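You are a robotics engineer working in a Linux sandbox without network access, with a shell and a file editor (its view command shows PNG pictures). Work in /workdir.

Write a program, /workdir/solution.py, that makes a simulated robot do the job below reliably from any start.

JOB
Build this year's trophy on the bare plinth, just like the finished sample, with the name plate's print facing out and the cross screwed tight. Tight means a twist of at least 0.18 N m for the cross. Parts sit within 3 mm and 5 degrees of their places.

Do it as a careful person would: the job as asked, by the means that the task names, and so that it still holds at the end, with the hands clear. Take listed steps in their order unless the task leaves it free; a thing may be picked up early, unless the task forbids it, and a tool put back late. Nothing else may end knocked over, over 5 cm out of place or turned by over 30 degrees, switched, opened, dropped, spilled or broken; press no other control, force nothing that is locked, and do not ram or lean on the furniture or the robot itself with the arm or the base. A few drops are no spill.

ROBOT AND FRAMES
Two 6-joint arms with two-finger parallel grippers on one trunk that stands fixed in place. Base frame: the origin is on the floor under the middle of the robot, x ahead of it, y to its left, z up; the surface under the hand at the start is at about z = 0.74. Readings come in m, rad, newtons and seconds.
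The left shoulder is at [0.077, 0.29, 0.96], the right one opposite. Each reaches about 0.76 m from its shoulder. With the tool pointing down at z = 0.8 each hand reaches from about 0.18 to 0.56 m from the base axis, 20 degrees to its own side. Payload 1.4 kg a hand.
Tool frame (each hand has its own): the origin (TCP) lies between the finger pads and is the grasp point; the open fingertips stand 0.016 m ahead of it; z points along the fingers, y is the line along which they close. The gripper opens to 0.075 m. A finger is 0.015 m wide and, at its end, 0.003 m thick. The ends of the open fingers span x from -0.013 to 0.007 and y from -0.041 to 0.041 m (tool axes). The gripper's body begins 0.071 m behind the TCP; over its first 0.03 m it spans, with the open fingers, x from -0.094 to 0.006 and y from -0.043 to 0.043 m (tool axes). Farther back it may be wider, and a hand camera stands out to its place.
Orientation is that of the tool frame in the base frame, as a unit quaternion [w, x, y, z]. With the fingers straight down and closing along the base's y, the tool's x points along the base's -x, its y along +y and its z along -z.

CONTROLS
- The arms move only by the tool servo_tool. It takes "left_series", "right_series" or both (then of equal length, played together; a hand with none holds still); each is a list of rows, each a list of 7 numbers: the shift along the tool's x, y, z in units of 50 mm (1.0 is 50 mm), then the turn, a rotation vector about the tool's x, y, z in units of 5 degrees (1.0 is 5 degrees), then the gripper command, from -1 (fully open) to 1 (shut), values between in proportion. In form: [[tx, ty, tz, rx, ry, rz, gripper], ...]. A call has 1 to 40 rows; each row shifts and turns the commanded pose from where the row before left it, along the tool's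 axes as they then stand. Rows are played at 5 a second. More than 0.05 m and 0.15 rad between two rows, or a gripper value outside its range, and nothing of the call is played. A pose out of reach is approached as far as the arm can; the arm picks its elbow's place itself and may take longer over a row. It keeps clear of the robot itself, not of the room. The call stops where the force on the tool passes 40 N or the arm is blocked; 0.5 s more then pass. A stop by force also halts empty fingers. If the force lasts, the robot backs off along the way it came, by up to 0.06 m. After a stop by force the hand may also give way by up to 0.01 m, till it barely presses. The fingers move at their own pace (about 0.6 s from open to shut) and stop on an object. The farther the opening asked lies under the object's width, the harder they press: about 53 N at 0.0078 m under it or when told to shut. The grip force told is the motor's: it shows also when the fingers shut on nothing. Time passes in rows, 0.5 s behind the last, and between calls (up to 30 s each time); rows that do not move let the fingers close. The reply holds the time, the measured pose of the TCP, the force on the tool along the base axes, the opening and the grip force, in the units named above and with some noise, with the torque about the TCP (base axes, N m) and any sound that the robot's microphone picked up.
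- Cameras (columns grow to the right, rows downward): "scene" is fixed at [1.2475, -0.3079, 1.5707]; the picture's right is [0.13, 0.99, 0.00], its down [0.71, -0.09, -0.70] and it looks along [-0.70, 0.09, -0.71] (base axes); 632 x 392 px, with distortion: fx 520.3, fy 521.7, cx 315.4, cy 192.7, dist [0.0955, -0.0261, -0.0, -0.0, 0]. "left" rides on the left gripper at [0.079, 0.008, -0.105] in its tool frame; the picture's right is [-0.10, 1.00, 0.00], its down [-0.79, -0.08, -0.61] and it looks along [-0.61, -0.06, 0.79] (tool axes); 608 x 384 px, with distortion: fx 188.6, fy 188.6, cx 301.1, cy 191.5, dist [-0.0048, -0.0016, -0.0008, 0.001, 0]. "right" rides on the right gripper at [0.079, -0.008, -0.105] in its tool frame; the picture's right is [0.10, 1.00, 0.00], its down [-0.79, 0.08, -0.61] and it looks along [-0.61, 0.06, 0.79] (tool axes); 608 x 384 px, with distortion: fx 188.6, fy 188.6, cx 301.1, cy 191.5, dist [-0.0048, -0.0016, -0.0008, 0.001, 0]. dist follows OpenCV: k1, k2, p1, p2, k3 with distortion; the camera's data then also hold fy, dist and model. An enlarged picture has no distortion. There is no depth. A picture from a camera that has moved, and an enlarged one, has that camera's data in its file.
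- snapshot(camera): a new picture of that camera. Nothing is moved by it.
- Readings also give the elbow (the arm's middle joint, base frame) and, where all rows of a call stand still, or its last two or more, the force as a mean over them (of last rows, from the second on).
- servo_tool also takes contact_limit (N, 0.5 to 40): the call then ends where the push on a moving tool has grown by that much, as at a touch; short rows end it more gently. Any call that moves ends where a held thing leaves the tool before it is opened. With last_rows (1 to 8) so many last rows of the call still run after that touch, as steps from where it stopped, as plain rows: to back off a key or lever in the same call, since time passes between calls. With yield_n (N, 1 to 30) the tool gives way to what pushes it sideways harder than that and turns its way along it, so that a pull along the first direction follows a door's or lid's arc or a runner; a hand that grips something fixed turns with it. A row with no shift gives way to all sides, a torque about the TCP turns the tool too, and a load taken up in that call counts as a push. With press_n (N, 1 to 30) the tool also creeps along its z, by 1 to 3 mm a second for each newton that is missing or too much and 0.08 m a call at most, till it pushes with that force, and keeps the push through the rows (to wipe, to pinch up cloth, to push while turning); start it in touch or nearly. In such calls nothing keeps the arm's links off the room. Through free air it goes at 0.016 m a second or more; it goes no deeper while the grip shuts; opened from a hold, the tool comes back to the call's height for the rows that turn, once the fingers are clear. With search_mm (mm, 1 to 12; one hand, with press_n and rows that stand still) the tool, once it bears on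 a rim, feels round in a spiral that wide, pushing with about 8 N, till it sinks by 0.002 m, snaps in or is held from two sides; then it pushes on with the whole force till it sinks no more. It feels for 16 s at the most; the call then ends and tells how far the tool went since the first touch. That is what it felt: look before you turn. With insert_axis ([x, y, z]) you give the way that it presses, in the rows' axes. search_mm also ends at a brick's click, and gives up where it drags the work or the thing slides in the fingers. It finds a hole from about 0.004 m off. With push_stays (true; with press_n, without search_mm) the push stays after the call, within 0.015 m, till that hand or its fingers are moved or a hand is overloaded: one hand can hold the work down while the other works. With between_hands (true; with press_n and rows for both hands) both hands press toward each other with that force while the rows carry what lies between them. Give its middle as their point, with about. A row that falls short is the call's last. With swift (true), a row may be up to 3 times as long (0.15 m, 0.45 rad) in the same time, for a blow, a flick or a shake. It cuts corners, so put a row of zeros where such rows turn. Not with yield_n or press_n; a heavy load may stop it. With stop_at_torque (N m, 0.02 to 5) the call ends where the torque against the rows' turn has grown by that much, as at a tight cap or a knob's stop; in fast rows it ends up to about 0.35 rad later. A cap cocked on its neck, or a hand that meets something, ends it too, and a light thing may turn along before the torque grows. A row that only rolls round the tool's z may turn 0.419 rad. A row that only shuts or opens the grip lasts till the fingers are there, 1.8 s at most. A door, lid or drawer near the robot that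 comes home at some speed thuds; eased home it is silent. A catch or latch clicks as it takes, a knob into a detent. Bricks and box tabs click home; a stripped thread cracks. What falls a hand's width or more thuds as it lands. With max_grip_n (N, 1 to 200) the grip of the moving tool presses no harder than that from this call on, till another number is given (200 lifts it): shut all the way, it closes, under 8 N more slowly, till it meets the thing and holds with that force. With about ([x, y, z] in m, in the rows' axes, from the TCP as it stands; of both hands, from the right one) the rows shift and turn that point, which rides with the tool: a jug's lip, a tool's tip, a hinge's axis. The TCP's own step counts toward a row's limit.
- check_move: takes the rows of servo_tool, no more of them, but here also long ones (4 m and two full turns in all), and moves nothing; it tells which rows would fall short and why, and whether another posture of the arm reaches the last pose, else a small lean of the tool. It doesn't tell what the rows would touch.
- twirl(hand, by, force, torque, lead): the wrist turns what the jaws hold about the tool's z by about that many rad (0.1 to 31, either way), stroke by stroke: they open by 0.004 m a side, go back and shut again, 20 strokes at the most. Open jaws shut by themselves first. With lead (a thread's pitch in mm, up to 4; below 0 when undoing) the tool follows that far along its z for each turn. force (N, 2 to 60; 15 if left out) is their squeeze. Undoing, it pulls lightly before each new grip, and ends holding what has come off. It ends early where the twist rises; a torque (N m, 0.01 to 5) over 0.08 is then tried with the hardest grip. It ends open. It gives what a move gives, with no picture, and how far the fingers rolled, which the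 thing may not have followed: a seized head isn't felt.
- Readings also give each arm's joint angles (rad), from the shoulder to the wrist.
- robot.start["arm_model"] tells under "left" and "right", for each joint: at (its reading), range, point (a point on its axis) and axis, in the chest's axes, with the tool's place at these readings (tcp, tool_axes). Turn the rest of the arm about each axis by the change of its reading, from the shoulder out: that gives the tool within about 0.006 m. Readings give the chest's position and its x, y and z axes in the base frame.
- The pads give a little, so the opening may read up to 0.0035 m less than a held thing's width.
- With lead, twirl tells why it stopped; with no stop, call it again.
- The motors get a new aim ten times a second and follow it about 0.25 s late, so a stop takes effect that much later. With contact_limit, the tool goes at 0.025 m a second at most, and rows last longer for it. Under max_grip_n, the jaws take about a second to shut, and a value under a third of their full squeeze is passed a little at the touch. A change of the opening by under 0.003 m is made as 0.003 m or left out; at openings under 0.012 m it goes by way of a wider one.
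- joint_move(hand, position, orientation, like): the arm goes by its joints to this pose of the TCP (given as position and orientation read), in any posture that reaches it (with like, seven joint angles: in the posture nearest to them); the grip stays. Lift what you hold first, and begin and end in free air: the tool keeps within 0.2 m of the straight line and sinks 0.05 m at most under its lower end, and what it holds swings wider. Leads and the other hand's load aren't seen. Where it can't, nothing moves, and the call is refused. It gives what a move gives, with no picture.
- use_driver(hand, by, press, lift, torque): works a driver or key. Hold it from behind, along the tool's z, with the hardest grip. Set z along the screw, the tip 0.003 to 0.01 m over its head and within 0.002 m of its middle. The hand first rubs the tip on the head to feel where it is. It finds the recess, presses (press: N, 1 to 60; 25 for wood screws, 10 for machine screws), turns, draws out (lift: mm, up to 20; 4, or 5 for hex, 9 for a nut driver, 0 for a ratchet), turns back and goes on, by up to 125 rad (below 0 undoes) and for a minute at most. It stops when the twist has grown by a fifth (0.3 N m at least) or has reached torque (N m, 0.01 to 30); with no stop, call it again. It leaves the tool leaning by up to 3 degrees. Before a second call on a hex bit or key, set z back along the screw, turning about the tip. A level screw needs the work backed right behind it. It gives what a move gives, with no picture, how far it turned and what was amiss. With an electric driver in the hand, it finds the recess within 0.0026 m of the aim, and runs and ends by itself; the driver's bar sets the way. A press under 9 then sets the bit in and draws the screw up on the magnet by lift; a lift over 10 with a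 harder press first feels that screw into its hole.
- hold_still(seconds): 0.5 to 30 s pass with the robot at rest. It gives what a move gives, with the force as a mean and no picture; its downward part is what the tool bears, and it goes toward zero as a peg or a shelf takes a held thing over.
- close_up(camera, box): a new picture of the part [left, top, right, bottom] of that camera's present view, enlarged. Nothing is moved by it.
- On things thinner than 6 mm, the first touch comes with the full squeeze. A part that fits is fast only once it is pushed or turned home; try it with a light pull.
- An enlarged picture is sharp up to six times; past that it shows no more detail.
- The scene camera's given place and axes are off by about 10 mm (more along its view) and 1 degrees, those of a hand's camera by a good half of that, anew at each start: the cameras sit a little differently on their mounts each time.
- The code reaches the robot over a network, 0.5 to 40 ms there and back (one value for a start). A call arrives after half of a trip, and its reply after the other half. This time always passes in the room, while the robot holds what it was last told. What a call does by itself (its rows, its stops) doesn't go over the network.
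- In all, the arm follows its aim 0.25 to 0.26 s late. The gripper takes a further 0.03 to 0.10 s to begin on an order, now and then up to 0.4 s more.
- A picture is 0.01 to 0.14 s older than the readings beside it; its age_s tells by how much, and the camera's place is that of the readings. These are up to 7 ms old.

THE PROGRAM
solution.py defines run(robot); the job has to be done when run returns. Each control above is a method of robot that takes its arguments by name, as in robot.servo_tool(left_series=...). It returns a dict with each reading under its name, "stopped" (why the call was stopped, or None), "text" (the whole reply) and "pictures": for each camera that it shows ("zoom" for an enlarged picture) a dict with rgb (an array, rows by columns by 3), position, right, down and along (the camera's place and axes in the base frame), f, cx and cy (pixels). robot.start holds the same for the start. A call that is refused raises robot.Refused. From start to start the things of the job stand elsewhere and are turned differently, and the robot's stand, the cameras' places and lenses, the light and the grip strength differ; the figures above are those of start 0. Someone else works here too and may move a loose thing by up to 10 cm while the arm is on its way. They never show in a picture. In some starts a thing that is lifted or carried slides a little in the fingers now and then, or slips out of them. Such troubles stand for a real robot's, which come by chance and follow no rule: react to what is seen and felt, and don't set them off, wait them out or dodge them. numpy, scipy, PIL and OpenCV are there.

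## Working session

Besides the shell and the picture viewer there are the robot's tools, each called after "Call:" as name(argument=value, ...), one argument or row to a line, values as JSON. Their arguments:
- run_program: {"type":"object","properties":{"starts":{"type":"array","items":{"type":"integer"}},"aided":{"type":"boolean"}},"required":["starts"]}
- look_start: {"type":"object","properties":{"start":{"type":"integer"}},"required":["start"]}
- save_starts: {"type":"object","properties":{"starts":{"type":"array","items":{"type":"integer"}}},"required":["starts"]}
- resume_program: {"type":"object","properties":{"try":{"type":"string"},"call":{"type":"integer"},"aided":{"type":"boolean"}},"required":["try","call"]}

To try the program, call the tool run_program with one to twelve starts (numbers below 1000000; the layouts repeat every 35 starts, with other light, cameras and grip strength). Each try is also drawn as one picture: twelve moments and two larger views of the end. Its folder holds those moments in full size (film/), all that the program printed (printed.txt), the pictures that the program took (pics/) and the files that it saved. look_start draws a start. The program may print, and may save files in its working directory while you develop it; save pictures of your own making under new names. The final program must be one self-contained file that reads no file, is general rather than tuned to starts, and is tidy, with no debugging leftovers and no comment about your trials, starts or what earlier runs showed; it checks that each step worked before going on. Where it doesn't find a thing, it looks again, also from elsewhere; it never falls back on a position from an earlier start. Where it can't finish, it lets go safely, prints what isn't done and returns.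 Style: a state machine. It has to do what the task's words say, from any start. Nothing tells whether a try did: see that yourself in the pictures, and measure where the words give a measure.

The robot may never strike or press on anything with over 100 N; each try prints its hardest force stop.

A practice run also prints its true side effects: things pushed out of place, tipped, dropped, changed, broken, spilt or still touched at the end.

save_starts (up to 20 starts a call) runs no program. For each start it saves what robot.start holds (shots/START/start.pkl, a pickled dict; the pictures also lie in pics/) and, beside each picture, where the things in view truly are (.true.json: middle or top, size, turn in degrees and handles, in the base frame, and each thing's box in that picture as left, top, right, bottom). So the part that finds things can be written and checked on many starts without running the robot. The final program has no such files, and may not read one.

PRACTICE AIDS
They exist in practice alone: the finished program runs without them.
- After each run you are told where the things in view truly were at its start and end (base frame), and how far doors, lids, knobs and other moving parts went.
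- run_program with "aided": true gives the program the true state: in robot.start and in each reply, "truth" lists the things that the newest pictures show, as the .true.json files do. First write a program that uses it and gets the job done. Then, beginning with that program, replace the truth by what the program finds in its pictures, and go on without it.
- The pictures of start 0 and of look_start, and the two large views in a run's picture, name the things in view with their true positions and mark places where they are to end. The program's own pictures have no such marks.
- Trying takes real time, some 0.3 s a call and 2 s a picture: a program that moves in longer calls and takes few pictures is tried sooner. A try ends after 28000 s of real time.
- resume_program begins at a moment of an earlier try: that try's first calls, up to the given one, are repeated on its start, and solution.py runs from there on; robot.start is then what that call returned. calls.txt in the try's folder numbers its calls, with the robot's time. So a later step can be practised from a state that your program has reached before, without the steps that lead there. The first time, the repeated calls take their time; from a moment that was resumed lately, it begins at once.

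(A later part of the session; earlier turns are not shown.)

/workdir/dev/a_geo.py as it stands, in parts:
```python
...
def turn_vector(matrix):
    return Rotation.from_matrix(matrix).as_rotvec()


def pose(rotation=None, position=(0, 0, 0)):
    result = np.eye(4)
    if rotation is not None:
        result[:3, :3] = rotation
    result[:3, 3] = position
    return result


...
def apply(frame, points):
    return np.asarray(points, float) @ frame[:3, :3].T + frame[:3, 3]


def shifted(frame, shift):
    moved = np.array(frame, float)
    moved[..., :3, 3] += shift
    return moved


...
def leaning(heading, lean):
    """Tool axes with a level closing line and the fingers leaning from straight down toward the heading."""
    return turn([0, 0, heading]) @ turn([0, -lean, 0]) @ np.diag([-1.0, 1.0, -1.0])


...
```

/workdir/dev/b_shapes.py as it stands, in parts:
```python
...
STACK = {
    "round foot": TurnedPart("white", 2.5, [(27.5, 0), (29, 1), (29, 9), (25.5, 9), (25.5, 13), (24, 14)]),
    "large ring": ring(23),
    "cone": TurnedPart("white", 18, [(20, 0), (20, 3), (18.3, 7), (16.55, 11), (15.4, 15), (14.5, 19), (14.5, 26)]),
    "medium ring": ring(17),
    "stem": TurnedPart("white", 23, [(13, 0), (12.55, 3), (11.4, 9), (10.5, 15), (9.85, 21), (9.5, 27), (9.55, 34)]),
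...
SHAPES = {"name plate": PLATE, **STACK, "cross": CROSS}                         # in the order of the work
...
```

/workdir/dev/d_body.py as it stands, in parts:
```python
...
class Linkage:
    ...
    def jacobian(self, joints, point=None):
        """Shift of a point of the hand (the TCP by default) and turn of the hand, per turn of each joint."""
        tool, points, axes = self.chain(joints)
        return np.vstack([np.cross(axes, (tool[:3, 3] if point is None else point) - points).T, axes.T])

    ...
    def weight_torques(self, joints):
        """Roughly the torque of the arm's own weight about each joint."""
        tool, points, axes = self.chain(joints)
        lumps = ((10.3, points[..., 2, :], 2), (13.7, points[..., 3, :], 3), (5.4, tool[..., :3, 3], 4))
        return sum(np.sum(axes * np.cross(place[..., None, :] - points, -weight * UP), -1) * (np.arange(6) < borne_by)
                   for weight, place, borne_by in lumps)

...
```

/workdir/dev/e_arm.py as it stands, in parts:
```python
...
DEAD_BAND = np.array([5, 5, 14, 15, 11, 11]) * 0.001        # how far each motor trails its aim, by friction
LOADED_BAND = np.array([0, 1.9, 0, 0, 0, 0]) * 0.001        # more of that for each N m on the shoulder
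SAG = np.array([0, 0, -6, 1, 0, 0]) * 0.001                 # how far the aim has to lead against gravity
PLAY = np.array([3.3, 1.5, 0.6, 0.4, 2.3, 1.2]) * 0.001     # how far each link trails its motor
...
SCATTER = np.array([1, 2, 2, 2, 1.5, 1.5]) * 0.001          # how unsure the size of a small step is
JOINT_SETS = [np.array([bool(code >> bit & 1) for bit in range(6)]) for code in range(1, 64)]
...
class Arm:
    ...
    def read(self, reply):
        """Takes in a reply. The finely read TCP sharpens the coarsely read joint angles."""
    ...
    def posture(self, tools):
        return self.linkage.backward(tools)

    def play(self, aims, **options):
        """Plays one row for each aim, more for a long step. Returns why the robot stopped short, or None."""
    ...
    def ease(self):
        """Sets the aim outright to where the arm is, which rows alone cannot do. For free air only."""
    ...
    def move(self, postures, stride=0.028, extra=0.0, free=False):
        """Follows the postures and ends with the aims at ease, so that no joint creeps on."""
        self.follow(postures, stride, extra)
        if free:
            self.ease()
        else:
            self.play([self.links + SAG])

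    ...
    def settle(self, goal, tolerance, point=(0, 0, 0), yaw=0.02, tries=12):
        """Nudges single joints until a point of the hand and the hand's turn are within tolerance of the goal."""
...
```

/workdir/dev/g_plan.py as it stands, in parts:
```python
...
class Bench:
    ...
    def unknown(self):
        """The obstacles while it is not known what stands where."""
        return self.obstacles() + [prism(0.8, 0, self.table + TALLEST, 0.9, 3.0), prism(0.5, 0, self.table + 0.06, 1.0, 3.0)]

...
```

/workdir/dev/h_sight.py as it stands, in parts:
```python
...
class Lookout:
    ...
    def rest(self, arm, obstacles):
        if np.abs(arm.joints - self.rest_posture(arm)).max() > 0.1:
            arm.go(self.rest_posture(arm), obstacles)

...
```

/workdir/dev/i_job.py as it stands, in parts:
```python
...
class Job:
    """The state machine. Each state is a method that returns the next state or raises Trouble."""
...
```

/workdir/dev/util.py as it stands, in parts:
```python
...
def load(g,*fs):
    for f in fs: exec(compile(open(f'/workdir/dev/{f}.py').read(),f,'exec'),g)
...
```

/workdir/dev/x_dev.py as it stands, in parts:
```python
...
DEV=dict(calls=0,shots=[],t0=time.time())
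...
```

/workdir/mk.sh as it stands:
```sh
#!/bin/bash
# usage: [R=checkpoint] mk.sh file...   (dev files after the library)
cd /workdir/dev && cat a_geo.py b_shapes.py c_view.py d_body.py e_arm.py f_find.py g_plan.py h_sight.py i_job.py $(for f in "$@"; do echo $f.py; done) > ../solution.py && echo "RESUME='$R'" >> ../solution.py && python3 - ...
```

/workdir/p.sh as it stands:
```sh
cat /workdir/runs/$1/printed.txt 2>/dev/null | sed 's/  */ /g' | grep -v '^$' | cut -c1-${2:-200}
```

```bash
cd /workdir && cat > dev/t43.py <<'EOF'
import pickle,numpy as np,sys
np.set_printoptions(precision=1,suppress=True,linewidth=220)
s,side,k=sys.argv[1],sys.argv[2],int(sys.argv[3])
L=pickle.load(open(f'runs/035_start{s}/log.pkl','rb'))
R=[r for r in L if r['side']==side and r['k']==k]
print('per joint: step, aim1-m0, m1-m0, m2-m1')
for r in R:
    print(' | '.join('%5.1f %5.1f %5.1f %4.1f'%(r['step'][j]*1e3,(r['a1']-r['m0'])[j]*1e3,(r['m1']-r['m0'])[j]*1e3,(r['m2']-r['m1'])[j]*1e3) for j in range(6)))
EOF
python3 dev/t43.py 0 left 0
```

```text
per joint: step, aim1-m0, m1-m0, m2-m1
  1.5  11.4   4.9 -2.8 |  14.0  27.5  17.8 -1.4 |  14.0  22.0   6.9  2.9 | -14.0 -28.0  -9.4 -2.7 |   1.5  15.6   4.6 -0.7 |   1.5  12.8  -0.2  0.2
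  0.0  -0.5  -1.3 -0.2 |  -8.0 -22.9  -8.4 -0.4 |   3.0  11.0   1.2 -0.3 |   0.0   4.1   0.3  0.7 |  -1.5 -16.4  -8.5 -0.8 |   8.0  19.0   3.9  0.2
 -1.5  -8.7  -2.1  0.2 |  -0.0   1.9  -0.3  0.5 |  -1.5 -22.4  -0.2 -0.3 |  -3.0 -17.8  -5.9 -1.6 |   0.0   3.1   0.7 -0.2 |  14.0  25.0   7.8  2.1
 -3.0  -8.2  -1.8  1.6 |  -8.0 -21.8 -13.7  0.5 |  -3.0 -23.0   0.9 -0.4 |   8.0  24.8   6.8  3.4 | -14.0 -25.4  -7.1  0.2 |  -3.0 -16.4  -3.0 -0.1
 -0.0   1.7   0.3  0.4 |  -0.0   1.0   0.2 -0.4 |   8.0  17.2   2.4  0.9 |  -0.0  -2.8   0.2 -0.7 |  -0.0   2.1  -0.1 -0.2 |   1.5  14.9   0.0  0.0
  5.0  14.3   4.1 -3.9 |   0.0   1.2   0.2 -0.2 |  -0.0  -7.5  -0.5  0.8 |  -0.0   1.3   1.1 -0.8 |  -0.0   2.4  -1.6 -0.0 |  -0.0  -1.2  -0.0 -0.0
  8.0  16.9   9.5 -1.9 |  -1.5 -15.0  -0.1  0.5 |  -1.5 -22.7  -2.9 -0.4 |  -8.0 -22.0  -1.1 -0.5 |  14.0  29.6  15.7  2.0 |   8.0  19.1   7.1 -0.0
-14.0 -23.7 -19.6  1.7 |   0.0   1.0   0.3 -0.2 |   1.5  10.7   0.2 -0.9 |   0.0   1.9  -0.0  1.4 |  -0.0  -4.3   0.3  0.1 |  -8.0 -21.4 -11.1 -0.1
 -5.0 -11.7  -7.9  2.6 |   3.0  18.6  11.3  0.0 |  -0.0  -5.7  -0.4  0.3 |   3.0  19.0   7.0  2.2 |   1.5  12.5   2.5 -1.4 |  -0.0   1.3   2.1 -0.1
 -3.0 -10.6  -5.9  1.5 |   1.5  14.8   3.8  0.4 |  -3.0 -23.3  -1.7  0.7 |  -3.0 -17.8  -5.4 -2.2 |   8.0  20.4  10.6 -2.1 |   5.0  16.4   2.1 -0.0
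  0.0   1.8  -1.0  1.6 |   0.0  -1.9  -0.7  0.8 |  -0.0  -6.1   0.1 -0.8 |  -3.0 -17.0  -1.6 -1.5 |  -0.0  -0.2   0.4  0.2 |  -5.0 -18.4  -6.1 -3.0
  0.0   1.3   1.2  1.1 |  -1.5 -17.8  -1.5 -1.5 |   5.0  14.2   1.2 -1.2 |  -0.0   2.9  -2.3  1.8 | -14.0 -28.1 -10.6 -5.7 |   1.5  14.9   2.1 -2.1
  1.5   8.8   4.3 -3.3 | -14.0 -27.2 -12.1 -1.0 |  -1.5 -21.5  -0.6 -0.1 |  -5.0 -19.8  -6.3 -3.1 |  -8.0 -19.0  -3.5  0.1 |   8.0  21.1   9.2 -0.0
 -0.0  -0.0   1.8 -0.0 | -14.0 -27.1 -15.3  0.3 |  -0.0  -5.3   0.6 -1.0 |  -0.0   4.5  -1.4  0.7 |   1.5  17.0   9.2 -0.0 |   1.5  12.5   0.9  0.0
  0.0  -1.8   0.7 -2.8 |  -1.5 -14.8  -1.1  0.2 |   3.0  12.2   1.6 -0.3 |   0.0   0.7   0.2 -0.4 |   8.0  19.0  14.0 -0.1 |  -1.5 -14.9  -1.0 -0.0
  8.0  16.6  12.4 -2.3 |  -5.0 -18.2  -4.5  0.5 |   3.0  11.3   0.8 -1.0 |   1.5  17.9   0.8  4.0 | -14.0 -29.5 -14.2  0.2 |  14.0  27.4  12.1  1.9
  8.0  15.3  12.1 -2.4 |  -0.0   1.0   0.2  0.5 |  -1.5 -21.7  -1.0  0.1 |   0.0  -3.4   0.7 -0.1 |  -0.0   2.1   0.4 -0.7 |   0.0  -3.1  -0.1  0.2
  1.5   8.9  11.3 -3.3 |   0.0   0.3  -0.9  1.1 |  -0.0  -5.5   0.0 -0.1 |   0.0   0.7   0.4 -0.5 |  -8.0 -19.0  -1.8  0.2 |   3.0  14.0   7.0 -2.1
 -3.0 -11.3  -4.2  3.4 |  -3.0 -17.4  -0.8 -1.7 |   5.0  14.1   1.5  0.4 |  -8.0 -22.3  -4.1 -7.4 |  -1.5 -12.7   0.0  0.2 |   3.0  16.1   2.0  1.0
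  1.5   9.7   4.0 -3.7 |   0.0   3.2   0.3 -0.1 |   0.0  -7.0  -0.6  0.2 |  14.0  30.8   9.4  0.2 |  -0.0   2.1  -0.4  0.3 |   1.5  12.5   2.1 -0.1
 -0.0   0.4   0.4  0.8 |  -5.0 -18.2  -1.5 -0.6 |   0.0  -6.2   0.1 -0.0 |   0.0   0.4  -0.2  0.2 |   0.0   2.0  -0.1 -0.4 |  -0.0  -1.1   0.0 -1.9
  5.0  12.4   5.9 -1.0 |   8.0  24.1  13.2 -1.0 |  -5.0 -25.9  -4.5  0.2 |   8.0  24.0   9.7 -1.0 |   5.0  20.6   9.6  2.5 | -14.0 -25.5 -12.1  0.1
  8.0  14.0   7.6 -1.8 |  -1.5 -16.6  -1.0  0.7 |  -5.0 -25.2  -9.1 -2.9 |  -0.0   1.6   0.3 -0.1 |   0.0  -4.8  -1.3  1.8 | -14.0 -25.1 -12.2  0.0
 -8.0 -17.8 -12.7  4.3 |   8.0  23.5  12.6 -0.8 |   1.5  10.7  -0.4  0.8 |   0.0   1.2   1.4 -1.0 |   0.0  -2.8  -0.5  0.2 |  -0.0   1.2   0.1 -0.0
 14.0  21.3  18.1 -3.4 |  -5.0 -20.5  -0.7  0.7 |  -5.0 -26.2 -12.3 -2.7 | -14.0 -28.0  -7.4 -1.3 |   1.5  12.8   4.0 -2.3 |   8.0  21.3   5.0  2.1
 -0.0   0.1   0.4  0.2 |   0.0   0.8   0.4  0.1 |   1.5  10.7   0.1 -0.3 |   5.0  21.8   2.4  1.2 |  -8.0 -21.3 -10.2 -0.1 |   1.5  12.5   1.7 -1.9
  0.0  -0.5  -0.3 -0.0 |   8.0  23.2  17.3 -0.1 |  14.0  22.3   7.2  0.2 |  -1.5 -16.3  -6.0 -0.8 |   0.0   2.4   0.2 -0.0 |   0.0   0.7  -0.0  0.0
 -3.0 -11.5  -2.6  4.6 |  -5.0 -21.3  -1.2  1.1 |  -1.5 -22.7  -8.2 -2.1 |   1.5  18.3   4.6  1.4 |   8.0  23.4  13.7 -1.6 | -14.0 -25.5 -10.9 -0.9
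 -0.0  -1.3  -0.0 -0.4 |  -5.0 -19.6  -1.0 -1.2 |  -0.0  -3.3   0.6 -0.7 |   0.0  -0.8  -1.1  1.1 | -14.0 -28.0  -8.2 -0.6 | -14.0 -25.0  -9.2  0.1
  1.5   8.9   4.0 -0.7 |   0.0   2.7  -0.0 -0.1 |  -0.0  -5.3   0.2 -0.0 |   5.0  21.0   5.2  0.8 |  -8.0 -19.0  -5.0  1.3 |   0.0   1.1   0.0 -0.0
-14.0 -24.9 -14.5  3.3 |  -8.0 -21.4  -1.3 -0.2 |  14.0  23.0   4.3 -1.5 |  -5.0 -19.8  -2.4  2.4 |   8.0  22.3  12.3  0.7 |  -8.0 -19.1  -3.9  1.8
 -0.0   0.0  -0.2 -0.1 |  -0.0   1.7   0.4 -0.1 |   0.0  -5.1   0.5 -0.3 |  -5.0 -19.8  -3.8 -3.1 |  -0.0  -3.0  -1.9  0.0 |   0.0  -0.6  -2.0 -0.0
 -0.0   0.3  -1.4  0.5 |  -0.0   1.2  -0.2  0.5 |   3.0  11.9   1.4 -1.5 |  -8.0 -22.0  -7.3  0.1 |  -8.0 -21.7 -11.3 -1.2 |  -0.0   1.2   0.0  0.0
 -8.0 -15.0 -12.9  2.5 |  -1.5 -15.5  -0.1 -1.4 |   5.0  14.2   1.5 -0.6 |  14.0  30.7  16.6  4.2 |   5.0  20.6   5.4 -2.3 |  14.0  27.3  12.9 -1.9
  0.0   0.8   0.5  1.5 | -14.0 -27.2  -9.5 -1.7 |  14.0  22.6   3.7  2.2 |  -0.0  -3.6  -1.3  1.1 | -14.0 -27.3  -9.4  0.6 |  -5.0 -16.5  -0.1 -3.9
  0.0  -1.2  -0.3  0.4 |  -0.0   3.2  -0.2 -0.7 |   5.0  13.0   0.1 -0.1 |  -0.0   0.3   0.2  0.3 |   1.5  16.5   9.1  1.8 |   0.0   5.1   2.0 -1.9
```

```bash
cd /workdir && cat > dev/e22.py <<'EOF'
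def main(robot):
    J=Job(robot);LOG={}
    A=J.arms[0]
    for B in J.arms: J.lookout.rest(B,J.bench.unknown())
    q=A.posture(pose(leaning(-.4,.8),(.42,.25,.96)))
    A.move([q],free=True)
    def rd(j,p0,m0):
        s=A.as_read.jacobian(m0)[:3,j];return (A.reply['left_position']-p0)@s/(s@s)*1e3
    for j in (0,2,3,4):
        A.ease();A.play([A.aim]*2);c=A.aim.copy();e=np.eye(6)[j]*1e-3;p0=np.array(A.reply['left_position']);m0=A.motors.copy()
        out=[]
        for a in [*range(4,44,1),*range(30,-20,-1)]:
            A.play([c+a*e]);out.append((a,rd(j,p0,m0)))
        print('J',j+1,'ramp',' '.join('%d:%.1f'%x for x in out))
        for rows,wait in ((2,0),(2,4),(8,4)):
            out=[]
            for a in range(20,32):
                A.play([c-30*e,c-30*e,c-30*e,*np.linspace(c-30*e,c+a*e,rows+1)[1:],*[c+a*e]*wait]);out.append(a-rd(j,p0,m0))
            print('  rows',rows,'wait',wait,np.round(out,1))
EOF
./mk.sh x_dev e22
```

```text
(no output)
```

Call:
run_program(
  starts=[0],
)

```text
start 0: the program ran to its end; ended at 633 s after 518 calls; force stops 0; side effects: none; picture: runs/036_start0/film.png
truly, at the start (base frame, m): round foot middle [0.448, -0.371, 0.747], turned 161.0 degrees; large ring middle [0.664, 0.072, 0.745], turned 93.0 degrees; cone middle [0.407, 0.161, 0.753], turned 31.0 degrees; medium ring middle [0.462, -0.129, 0.745], turned 49.0 degrees; stem middle [0.577, -0.161, 0.757], turned 103.0 degrees; small ring middle [0.506, 0.206, 0.745], turned 122.0 degrees; collar middle [0.516, 0.111, 0.747], turned -33.0 degrees; neck middle [0.677, 0.006, 0.747], turned 152.0 degrees; crown middle [0.401, 0.229, 0.756], turned -101.0 degrees; name plate middle [0.57, -0.271, 0.76], turned -93.0 degrees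; cross middle [0.34, 0.019, 0.748], turned 64.0 degrees; plate holder middle [0.57, -0.271, 0.746], turned -93.0 degrees; bare plinth middle [0.52, -0.01, 0.84], turned -90.0 degrees
truly, at the end (base frame, m): round foot middle [0.448, -0.371, 0.747], turned 161.0 degrees; large ring middle [0.664, 0.072, 0.745], turned 93.0 degrees; cone middle [0.407, 0.161, 0.753], turned 31.0 degrees; medium ring middle [0.462, -0.129, 0.745], turned 49.0 degrees; stem middle [0.577, -0.161, 0.757], turned 103.0 degrees; small ring middle [0.506, 0.206, 0.745], turned 122.0 degrees; collar middle [0.516, 0.111, 0.747], turned -33.0 degrees; neck middle [0.677, 0.006, 0.747], turned 152.0 degrees; crown middle [0.401, 0.229, 0.756], turned -101.0 degrees; name plate middle [0.57, -0.271, 0.76], turned -93.0 degrees; cross middle [0.34, 0.019, 0.748], turned 64.0 degrees; bare plinth middle [0.52, -0.01, 0.84], turned -90.0 degrees; sample sign middle [0.753, 0.28, 0.76], turned -90.0 degrees; plate holder middle [0.57, -0.271, 0.746], turned -93.0 degrees
30:28.1 29:27.9 28:27.8 27:27.8 26:27.6 25:27.3 24:26.6 23:26.3 22:26.1 21:25.8 20:25.7 19:25.3 18:25.9 17:25.8 16:25.5 15:25.3 14:25.0 13:25.0 12:24.8 11:24.4 10:19.5 9:19.2 8:18.9 7:18.7 6:18.4 5:18.3 4:17.8 3:17.1 2:13.0 1:12.7 0:12.4 -1:12.1 -2:10.7 -3:10.1 -4:9.8 -5:7.2 -6:6.6 -7:3.1 -8:0.1 -9:-0.6 -10:-2.2 -11:-2.5 -12:-2.6 -13:-3.0 -14:-3.3 -15:-3.4 -16:-3.9 -17:-4.1 -18:-4.4 -19:-4.7
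  rows 2 wait 0 [15.4 19.4 19.4 17.4 10.9  7.5  7.  15.8 21.2 18.1 15.1 15.5]
  rows 2 wait 4 [18.7 16.8 16.5 12.  11.8 13.6 16.3 13.3 15.4  4.1 15.1 14.8]
  rows 8 wait 4 [15.5 11.4 13.  15.2 15.  10.5  8.6 11.4 13.2  6.2 11.1 14.5]
J 4 ramp 4:-0.6 5:-0.6 6:-0.9 7:-0.9 8:-0.9 9:-1.4 10:-1.2 11:-1.1 12:-1.1 13:-0.9 14:-1.2 15:-1.2 16:-1.1 17:-1.1 18:-1.1 19:-0.9 20:-0.9 21:2.7 22:3.3 23:3.3 24:3.3 25:3.3 26:3.3 27:3.6 28:3.7 29:8.9 30:8.7 31:8.7 32:9.2 33:9.1 34:9.1 35:13.1 36:13.3 37:13.3 38:13.1 39:15.8 40:16.7 41:16.7 42:16.7 43:16.9 30:16.3 29:16.3 28:16.3 27:16.3 26:16.3 25:16.3 24:16.3 23:16.0 22:15.7 21:15.7 20:15.5 19:15.2 18:15.2 17:15.2 16:14.8 15:14.8 14:14.6 13:14.6 12:14.3 11:14.0 10:14.0 9:13.7 8:10.7 7:10.3 6:10.4 5:10.4 4:10.1 3:10.1 2:10.4 1:9.8 0:9.8 -1:9.4 -2:9.2 -3:9.1 -4:8.3 -5:8.3 -6:7.6 -7:-3.5 -8:-5.0 -9:-5.0 -10:-5.2 -11:-4.5 -12:-4.5 -13:-4.7 -14:-5.0 -15:-5.1 -16:-5.1 -17:-5.1 -18:-5.6 -19:-5.4
  rows 2 wait 0 [19.1 23.7 25.  20.6 20.1 22.6 25.6 25.5 18.8 20.3 22.1 23.8]
  rows 2 wait 4 [17.8 18.2 20.7 18.4 16.4 11.9 11.4 15.9 14.6 18.4 20.5 20.9]
  rows 8 wait 4 [15.6 15.7 20.9 14.6 20.3 20.1 20.3 18.1 15.  20.6 14.7 21.6]
J 5 ramp 4:5.3 5:5.4 6:5.4 7:6.6 8:4.7 9:4.8 10:4.9 11:6.1 12:6.2 13:9.0 14:7.8 15:11.4 16:11.4 17:12.1 18:13.0 19:13.2 20:13.7 21:13.8 22:13.7 23:15.6 24:17.4 25:18.5 26:19.2 27:19.2 28:24.5 29:25.2 30:26.5 31:26.5 32:27.0 33:28.8 34:30.6 35:31.8 36:32.8 37:33.9 38:35.2 39:35.1 40:36.3 41:37.5 42:37.5 43:37.5 30:35.6 29:35.6 28:35.8 27:33.9 26:33.3 25:32.3 24:33.4 23:33.5 22:31.7 21:33.5 20:31.1 19:31.1 18:31.1 17:31.7 16:31.7 15:31.7 14:31.1 13:31.1 12:27.6 11:27.6 10:27.6 9:26.5 8:26.5 7:23.9 6:20.1 5:20.1 4:20.1 3:20.1 2:18.3 1:18.3 0:17.0 -1:15.3 -2:15.3 -3:10.3 -4:9.8 -5:9.2 -6:9.2 -7:9.2 -8:5.5 -9:3.1 -10:3.0 -11:2.0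 -12:2.0 -13:1.4 -14:1.3 -15:1.3 -16:-1.2 -17:-3.2 -18:-3.2 -19:-6.2
  rows 2 wait 0 [13.9 14.3 12.7 11.6 12.5 12.4 12.7 13.8 15.5 13.1 15.9 13.9]
  rows 2 wait 4 [7.2 8.2 6.8 5.5 8.4 8.6 4.9 7.9 9.  7.4 7.9 7.7]
  rows 8 wait 4 [ 7.7  8.   7.3 10.4  5.8  8.8  7.4  7.8  7.2 10.   8.7 10. ]
real time 366
```

```bash
cd /workdir && sh p.sh 036_start0 900 | head -6
```

```text
J 1 ramp 4:1.9 5:2.2 6:2.7 7:2.7 8:2.7 9:3.6 10:3.9 11:5.5 12:7.2 13:7.5 14:8.6 15:10.6 16:10.8 17:12.0 18:14.0 19:14.6 20:14.9 21:16.0 22:17.4 23:18.8 24:19.9 25:23.1 26:25.1 27:25.4 28:27.2 29:27.2 30:29.0 31:32.0 32:32.0 33:32.0 34:35.0 35:35.3 36:36.7 37:37.8 38:38.6 39:41.4 40:41.4 41:43.3 42:43.3 43:44.1 30:40.7 29:39.9 28:39.3 27:38.8 26:38.2 25:33.4 24:33.4 23:32.0 22:32.0 21:30.0 20:30.0 19:28.7 18:27.8 17:27.8 16:27.2 15:27.2 14:25.6 13:23.3 12:23.0 11:23.0 10:18.4 9:16.9 8:15.1 7:12.5 6:12.2 5:10.0 4:10.0 3:9.8 2:9.8 1:6.7 0:4.5 -1:4.5 -2:4.5 -3:1.5 -4:1.4 -5:0.1 -6:-1.4 -7:-1.7 -8:-3.8 -9:-3.8 -10:-8.1 -11:-8.4 -12:-9.5 -13:-9.3 -14:-9.3 -15:-11.0 -16:-14.3 -17:-14.6 -18:-14.6 -19:-14.9
 rows 2 wait 0 [ 7.2 11. 9.2 5.5 7.6 7.5 11.3 7.6 6.1 4.9 2. 8.2]
 rows 2 wait 4 [ 6.9 8.7 8. 9.8 11.3 5.9 8.3 7.1 7.8 10.5 5.7 6.6]
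 rows 8 wait 4 [ 8.8 8.4 8.2 11.9 12.6 9.3 10.8 9.6 11.1 12.7 6.7 8.8]
J 3 ramp 4:0.2 5:0.2 6:0.2 7:0.2 8:0.4 9:0.3 10:0.3 11:0.5 12:0.5 13:0.5 14:0.8 15:1.0 16:1.1 17:1.3 18:1.6 19:4.2 20:4.2 21:5.2 22:5.5 23:6.3 24:7.1 25:10.0 26:10.2 27:12.8 28:13.2 29:13.3 30:13.7 31:13.8 32:18.4 33:18.7 34:18.9 35:19.0 36:19.2 37:20.6 38:24.1 39:24.3 40:24.4 41:24.6 42:24.9 43:28.3 30:28.1 29:27.9 28:27.8 27:27.8 26:27.6 25:27.3 24:26.6 23:26.3 22:26.1 21:25.8 20:25.7 19:25.3 18:25.9 17:25.8 16:25.5 15:25.3 14:25.0 13:25.0 12:24.8 11:24.4 10:19.5 9:19.2 8:18.9 7:18.7 6:18.4 5:18.3 4:17.8 3:17.1 2:13.0 1:12.7 0:12.4 -1:12.1 -2:10.7 -3:10.1 -4:9.8 -5:7.2 -6:6.6 -7:3.1 -8:0.1 -9:-0.6 -10:-2.2 -11:-2.5 -12:-2.6 -13:-3.0 -14:-3.3 -15:-3.4 -16:-3.9 -17:-4.1 -18:-4.4 -19:-4.7
 rows 2 wait 0 [15.4 19.4 19.4 17.4 10.9 7.5 7. 15.8 21.2 18.1 15.1 15.5]
```

```bash
cd /workdir && cat > dev/e23.py <<'EOF'
def creep(self, goal, tolerance, point=(0, 0, 0), yaw=0.02, short=0.004, rise=0.0015, scatter=SCATTER, rows=1):
    tolerance = np.r_[tolerance, 0.02, 0.02, yaw]
    ways, leads, worst = np.zeros(6), np.zeros(6), 0
    for count in range(40):
        tool, joints = self.tool, self.joints
        miss = np.r_[apply(goal, point) - apply(tool, point), turn_vector(goal[:3, :3] @ tool[:3, :3].T)] / tolerance
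        if count>2: worst=max(worst,np.linalg.norm(miss[:2]*tolerance[:2]))
        step = np.zeros(6)
        if np.linalg.norm(miss[:3]) > (0.8 if ways.any() else 1) or np.linalg.norm(miss[3:]) > 1.5:
            slopes = self.linkage.jacobian(joints, apply(tool, point)) / tolerance[:, None]
            options = []
            for used in JOINT_SETS:
                step = np.zeros(6)
                step[used] = np.linalg.lstsq(slopes[:, used], miss, rcond=None)[0]
                options.append((np.sum(np.square(miss - slopes @ step)) + np.sum(np.square(slopes * scatter * used)), step))
            step = min(options, key=lambda option: option[0])[1]
        elif not ways.any():
            return count,worst
        bands = DEAD_BAND + PLAY + LOADED_BAND * np.abs(self.linkage.weight_torques(joints))
        leads = np.where(np.sign(step) == ways, leads + rise, bands - short)
        ways = np.sign(step)
        self.play([self.links + SAG + step + ways * leads]*rows)
    return 40,worst
def main(robot):
    J=Job(robot);rng=np.random.default_rng(1)
    for B in J.arms: J.lookout.rest(B,J.bench.unknown())
    S2=np.array([1.5,2.5,2,2,1.2,1.5])*1e-3
    V={'old':lambda A,g,t,p:(A.settle(g,t,p,tries=20),0),
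       'c4/1.5':lambda A,g,t,p:creep(A,g,t,p,scatter=S2),
       'c6/2':lambda A,g,t,p:creep(A,g,t,p,short=.006,rise=.002,scatter=S2),
       'c2/2.5':lambda A,g,t,p:creep(A,g,t,p,short=.002,rise=.0025,scatter=S2)}
    res={k:[] for k in V}
    for A,(x,y,z,h,l) in zip(J.arms,((.42,.25,.96,-.4,.8),(.55,.27,.96,-.2,.9))):
        s=np.sign(A.linkage.base[1]);T=pose(leaning(s*h,l),(x,s*y,z))
        for i in range(5):
            for k,f in V.items():
                A.move([A.posture(shifted(T,rng.normal(0,.002,3)+[0,0,.006]))],free=True)
                g=shifted(A.tool,rng.normal(0,.0015,3)-[0,0,.004]);c=DEV['calls']
                try: n,w=f(A,g,(.0005,.0005,.0015),np.array([0,0,.02]))
                except Trouble: w=.099
                res[k].append((DEV['calls']-c,w*1e3))
        J.lookout.rest(A,[])
    for k,v in res.items(): v=np.array(v);print(k,v[:,0].astype(int),v[:,0].mean(),'worst',v[:,1].round(1))
EOF
./mk.sh x_dev e23
```

```text
(no output)
```

Call:
run_program(
  starts=[1,12],
)

```text
start 1: the program ran to its end; ended at 300 s after 390 calls; force stops 0; side effects: none; picture: runs/037_start1/film.png
truly, at the start (base frame, m): round foot middle [0.336, -0.229, 0.747], turned 10.0 degrees; large ring middle [0.239, -0.11, 0.745], turned -56.0 degrees; cone middle [0.274, 0.227, 0.753], turned 137.0 degrees; medium ring middle [0.553, -0.033, 0.745], turned 83.0 degrees; stem middle [0.251, 0.115, 0.757], turned 72.0 degrees; small ring middle [0.399, 0.208, 0.745], turned -176.0 degrees; collar middle [0.532, 0.142, 0.747], turned 3.0 degrees; neck middle [0.449, -0.253, 0.747], turned -14.0 degrees; crown middle [0.468, 0.121, 0.756], turned 98.0 degrees; name plate middle [0.534, -0.293, 0.76], turned -98.0 degrees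; cross middle [0.262, -0.228, 0.748], turned 128.0 degrees; bare plinth middle [0.37, -0.01, 0.84], turned -90.0 degrees; plate holder middle [0.534, -0.293, 0.746], turned -98.0 degrees; sample sign middle [0.603, 0.28, 0.76], turned -90.0 degrees; finished trophy middle [0.676, 0.052, 0.857], turned -122.0 degrees
truly, at the end (base frame, m): round foot middle [0.336, -0.229, 0.747], turned 10.0 degrees; large ring middle [0.239, -0.11, 0.745], turned -56.0 degrees; cone middle [0.274, 0.227, 0.753], turned 137.0 degrees; medium ring middle [0.553, -0.033, 0.745], turned 83.0 degrees; stem middle [0.251, 0.115, 0.757], turned 72.0 degrees; small ring middle [0.399, 0.208, 0.745], turned -176.0 degrees; collar middle [0.532, 0.142, 0.747], turned 3.0 degrees; neck middle [0.449, -0.253, 0.747], turned -14.0 degrees; crown middle [0.468, 0.121, 0.756], turned 98.0 degrees; name plate middle [0.534, -0.293, 0.76], turned -98.0 degrees; cross middle [0.262, -0.228, 0.748], turned 128.0 degrees; plate holder middle [0.534, -0.293, 0.746], turned -98.0 degrees; bare plinth middle [0.37, -0.01, 0.84], turned -90.0 degrees
old [10 10  2  6  4  4  4  2  6  2] 5.0 worst [0. 0. 0. 0. 0. 0. 0. 0. 0. 0.]
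c4/1.5 [19 10  6 11  5  3  4 10  5 22] 9.5 worst [0.5 1.3 1.5 0.8 1.  0.2 0.3 0.5 0.4 0.5]
c6/2 [ 6  5 17 34  4  5  5 14  8  5] 10.3 worst [0.5 1.3 0.7 1.4 0.3 0.2 0.8 0.6 1.9 0.5]
c2/2.5 [ 5  9  3  5  5  3  7 10  2  5] 5.4 worst [1.2 0.7 0.4 0.5 0.6 0.2 0.6 0.3 0.  0.5]
real time 174

start 12: the program ran to its end; ended at 353 s after 462 calls; force stops 0; side effects: none; picture: runs/037_start12/film.png
truly, at the start (base frame, m): round foot middle [0.328, -0.244, 0.747], turned 104.0 degrees; large ring middle [0.431, -0.047, 0.745], turned 84.0 degrees; cone middle [0.303, 0.209, 0.753], turned -66.0 degrees; medium ring middle [0.366, -0.141, 0.745], turned -37.0 degrees; stem middle [0.561, -0.151, 0.757], turned -152.0 degrees; small ring middle [0.298, 0.135, 0.745], turned -9.0 degrees; collar middle [0.391, 0.263, 0.747], turned 57.0 degrees; neck middle [0.262, -0.153, 0.747], turned -3.0 degrees; crown middle [0.52, 0.343, 0.756], turned -102.0 degrees; name plate middle [0.434, -0.233, 0.76], turned -80.0 degrees; cross middle [0.58, -0.065, 0.748], turned -155.0 degrees; bare plinth middle [0.47, 0.09, 0.84], turned -90.0 degrees; plate holder middle [0.434, -0.233, 0.746], turned -80.0 degrees; finished trophy middle [0.672, 0.215, 0.857], turned -66.0 degrees; sample sign middle [0.702, 0.38, 0.76], turned -90.0 degrees
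truly, at the end (base frame, m): round foot middle [0.328, -0.244, 0.747], turned 104.0 degrees; large ring middle [0.431, -0.047, 0.745], turned 84.0 degrees; cone middle [0.303, 0.209, 0.753], turned -66.0 degrees; medium ring middle [0.366, -0.141, 0.745], turned -37.0 degrees; stem middle [0.561, -0.151, 0.757], turned -152.0 degrees; small ring middle [0.298, 0.135, 0.745], turned -9.0 degrees; collar middle [0.391, 0.263, 0.747], turned 57.0 degrees; neck middle [0.262, -0.153, 0.747], turned -3.0 degrees; crown middle [0.52, 0.343, 0.756], turned -102.0 degrees; name plate middle [0.434, -0.233, 0.76], turned -80.0 degrees; cross middle [0.58, -0.065, 0.748], turned -155.0 degrees; plate holder middle [0.434, -0.233, 0.746], turned -80.0 degrees; bare plinth middle [0.47, 0.09, 0.84], turned -90.0 degrees
old [10 20 10  6  6  4 16  4  6  2] 8.4 worst [0. 0. 0. 0. 0. 0. 0. 0. 0. 0.]
c4/1.5 [ 4  6  6 22 12 13 20  8 24  4] 11.9 worst [0.4 2.2 0.5 0.5 0.7 0.8 1.8 0.9 0.6 0.4]
c6/2 [ 4  5  8  4 15  8 17 16 21  9] 10.7 worst [0.1 0.9 1.2 0.3 0.5 1.1 0.4 1.9 0.7 0.8]
c2/2.5 [ 7  6  4  2  4  5  4  8  7 17] 6.4 worst [1.3 0.4 0.  0.  0.3 0.4 0.2 1.4 0.1 1.4]
real time 206
```

```bash
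cd /workdir && cat dev/ed.py && python3 - <<'EOF'
exec(open('dev/a_geo.py').read()+open('dev/b_shapes.py').read())
from scipy.spatial import ConvexHull
for n,s in SHAPES.items():
    v=sum(ConvexHull(p).volume for p in s.pieces);print(n,s.material,'%.1f cm3'%(v*1e6),'less hole %.1f'%((v-np.pi*.0045**2*s.height*(n in STACK))*1e6))
EOF
ls runs/034_start1/ck_* | xargs -n1 basename | tr '\n' ' '; python3 -c "
import json;d=json.load(open('/workdir/start0/pics/000_scene.true.json')) if False else None"; ls shots/0/pics; head -c 700 shots/0/pics/*scene.true.json
```

```text
def edit(p,*pairs):
    p='/workdir/dev/'+p+'.py';s=open(p).read()
    for a,b in pairs:
        assert s.count(a)==1,(p,a,s.count(a))
        s=s.replace(a,b)
    open(p,'w').write(s)
def between(p,a,b,new):
    p='/workdir/dev/'+p+'.py';s=open(p).read();i=s.index(a);j=s.index(b,i) if b else len(s);open(p,'w').write(s[:i]+new+s[j:])
name plate brass 7.1 cm3 less hole 7.1
round foot white 33.6 cm3 less hole 32.7
large ring brass 16.3 cm3 less hole 15.7
cone white 22.7 cm3 less hole 21.1
medium ring brass 8.9 cm3 less hole 8.3
stem white 12.2 cm3 less hole 10.0
small ring brass 4.4 cm3 less hole 3.8
collar white 11.7 cm3 less hole 10.9
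neck brass 3.4 cm3 less hole 2.4
crown white 21.7 cm3 less hole 19.8
cross brass 8.5 cm3 less hole 8.5
ck_0000_CALIBRATE_None.pkl ck_0056_SURVEY_None.pkl ck_0105_CHOOSE_None.pkl ck_0105_PICK_name_plate.pkl ck_0122_ROUTE_name_plate.pkl ck_0123_INSERT_PLATE_name_plate.pkl ck_0367_CHOOSE_name_plate.pkl ck_0367_PICK_round_foot.pkl ck_0382_ROUTE_round_foot.pkl ck_0383_THREAD_round_foot.pkl ck_0429_CHOOSE_round_foot.pkl ck_0429_PICK_large_ring.pkl ck_0448_ROUTE_large_ring.pkl ck_0449_THREAD_large_ring.pkl ck_0521_CHOOSE_large_ring.pkl ck_0521_PICK_cone.pkl ck_0536_ROUTE_cone.pkl ck_0537_THREAD_cone.pkl ck_0583_CHOOSE_cone.pkl ck_0583_PICK_medium_ring.pkl ck_0598_ROUTE_medium_ring.pkl ck_0599_THREAD_medium_ring.pkl ck_0643_CHOOSE_medium_ring.pkl ck_0643_PICK_stem.pkl ck_0658_ROUTE_stem.pkl ck_0659_THREAD_stem.pkl ck_0705_CHOOSE_stem.pkl ck_0705_PICK_small_ring.pkl ck_0722_ROUTE_small_ring.pkl ck_0723_THREAD_small_ring.pkl ck_0781_CHOOSE_small_ring.pkl ck_0781_PICK_collar.pkl ck_0804_ROUTE_collar.pkl ck_0805_THREAD_collar.pkl ck_0837_CHOOSE_collar.pkl ck_0837_PICK_neck.pkl ck_0856_ROUTE_neck.pkl ck_0857_THREAD_neck.pkl ck_0893_CHOOSE_neck.pkl ck_0893_PICK_crown.pkl ck_0930_ROUTE_crown.pkl ck_0931_THREAD_crown.pkl ck_0969_CHOOSE_crown.pkl ck_0969_PICK_cross.pkl ck_0984_ROUTE_cross.pkl ck_0985_START_CROSS_cross.pkl ck_0995_RECOVER_cross.pkl ck_0999_ROUTE_cross.pkl ck_1000_START_CROSS_cross.pkl ck_1012_RECOVER_cross.pkl ck_1016_ROUTE_cross.pkl ck_1017_START_CROSS_cross.pkl ck_1079_RECOVER_cross.pkl ck_1083_ROUTE_cross.pkl ck_1084_SET_DOWN_cross.pkl ck_1096_CHOOSE_cross.pkl ck_1096_PICK_cross.pkl ck_1111_ROUTE_cross.pkl ck_1112_START_CROSS_cross.pkl ck_1272_RECOVER_cross.pkl 000_left.json
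000_left.png
000_left.true.json
000_right.json
000_right.png
000_right.true.json
000_scene.json
000_scene.png
000_scene.true.json
{"time_s": 0.0, "things": [{"name": "round foot", "centre": [0.448, -0.371, 0.747], "size": [0.058, 0.055, 0.014], "yaw": 161.0, "tilt": 0, "foot_top_z": [0.74, 0.754], "box": [221, 187, 248, 209]}, {"name": "large ring", "centre": [0.664, 0.072, 0.745], "size": [0.046, 0.044, 0.01], "yaw": 93.0, "tilt": 0, "foot_top_z": [0.74, 0.75], "box": [454, 247, 479, 270]}, {"name": "cone", "centre": [0.407, 0.161, 0.753], "size": [0.04, 0.038, 0.026], "yaw": 31.0, "tilt": 0, "foot_top_z": [0.74, 0.766], "box": [457, 154, 475, 173]}, {"name": "medium ring", "centre": [0.462, -0.129, 0.745], "size": [0.034, 0.032, 0.01], "yaw": 49.0, "tilt": 0, "foot_top_z": [0.74, 0.75], "box": [338, 186, 354, 200]}, 
```

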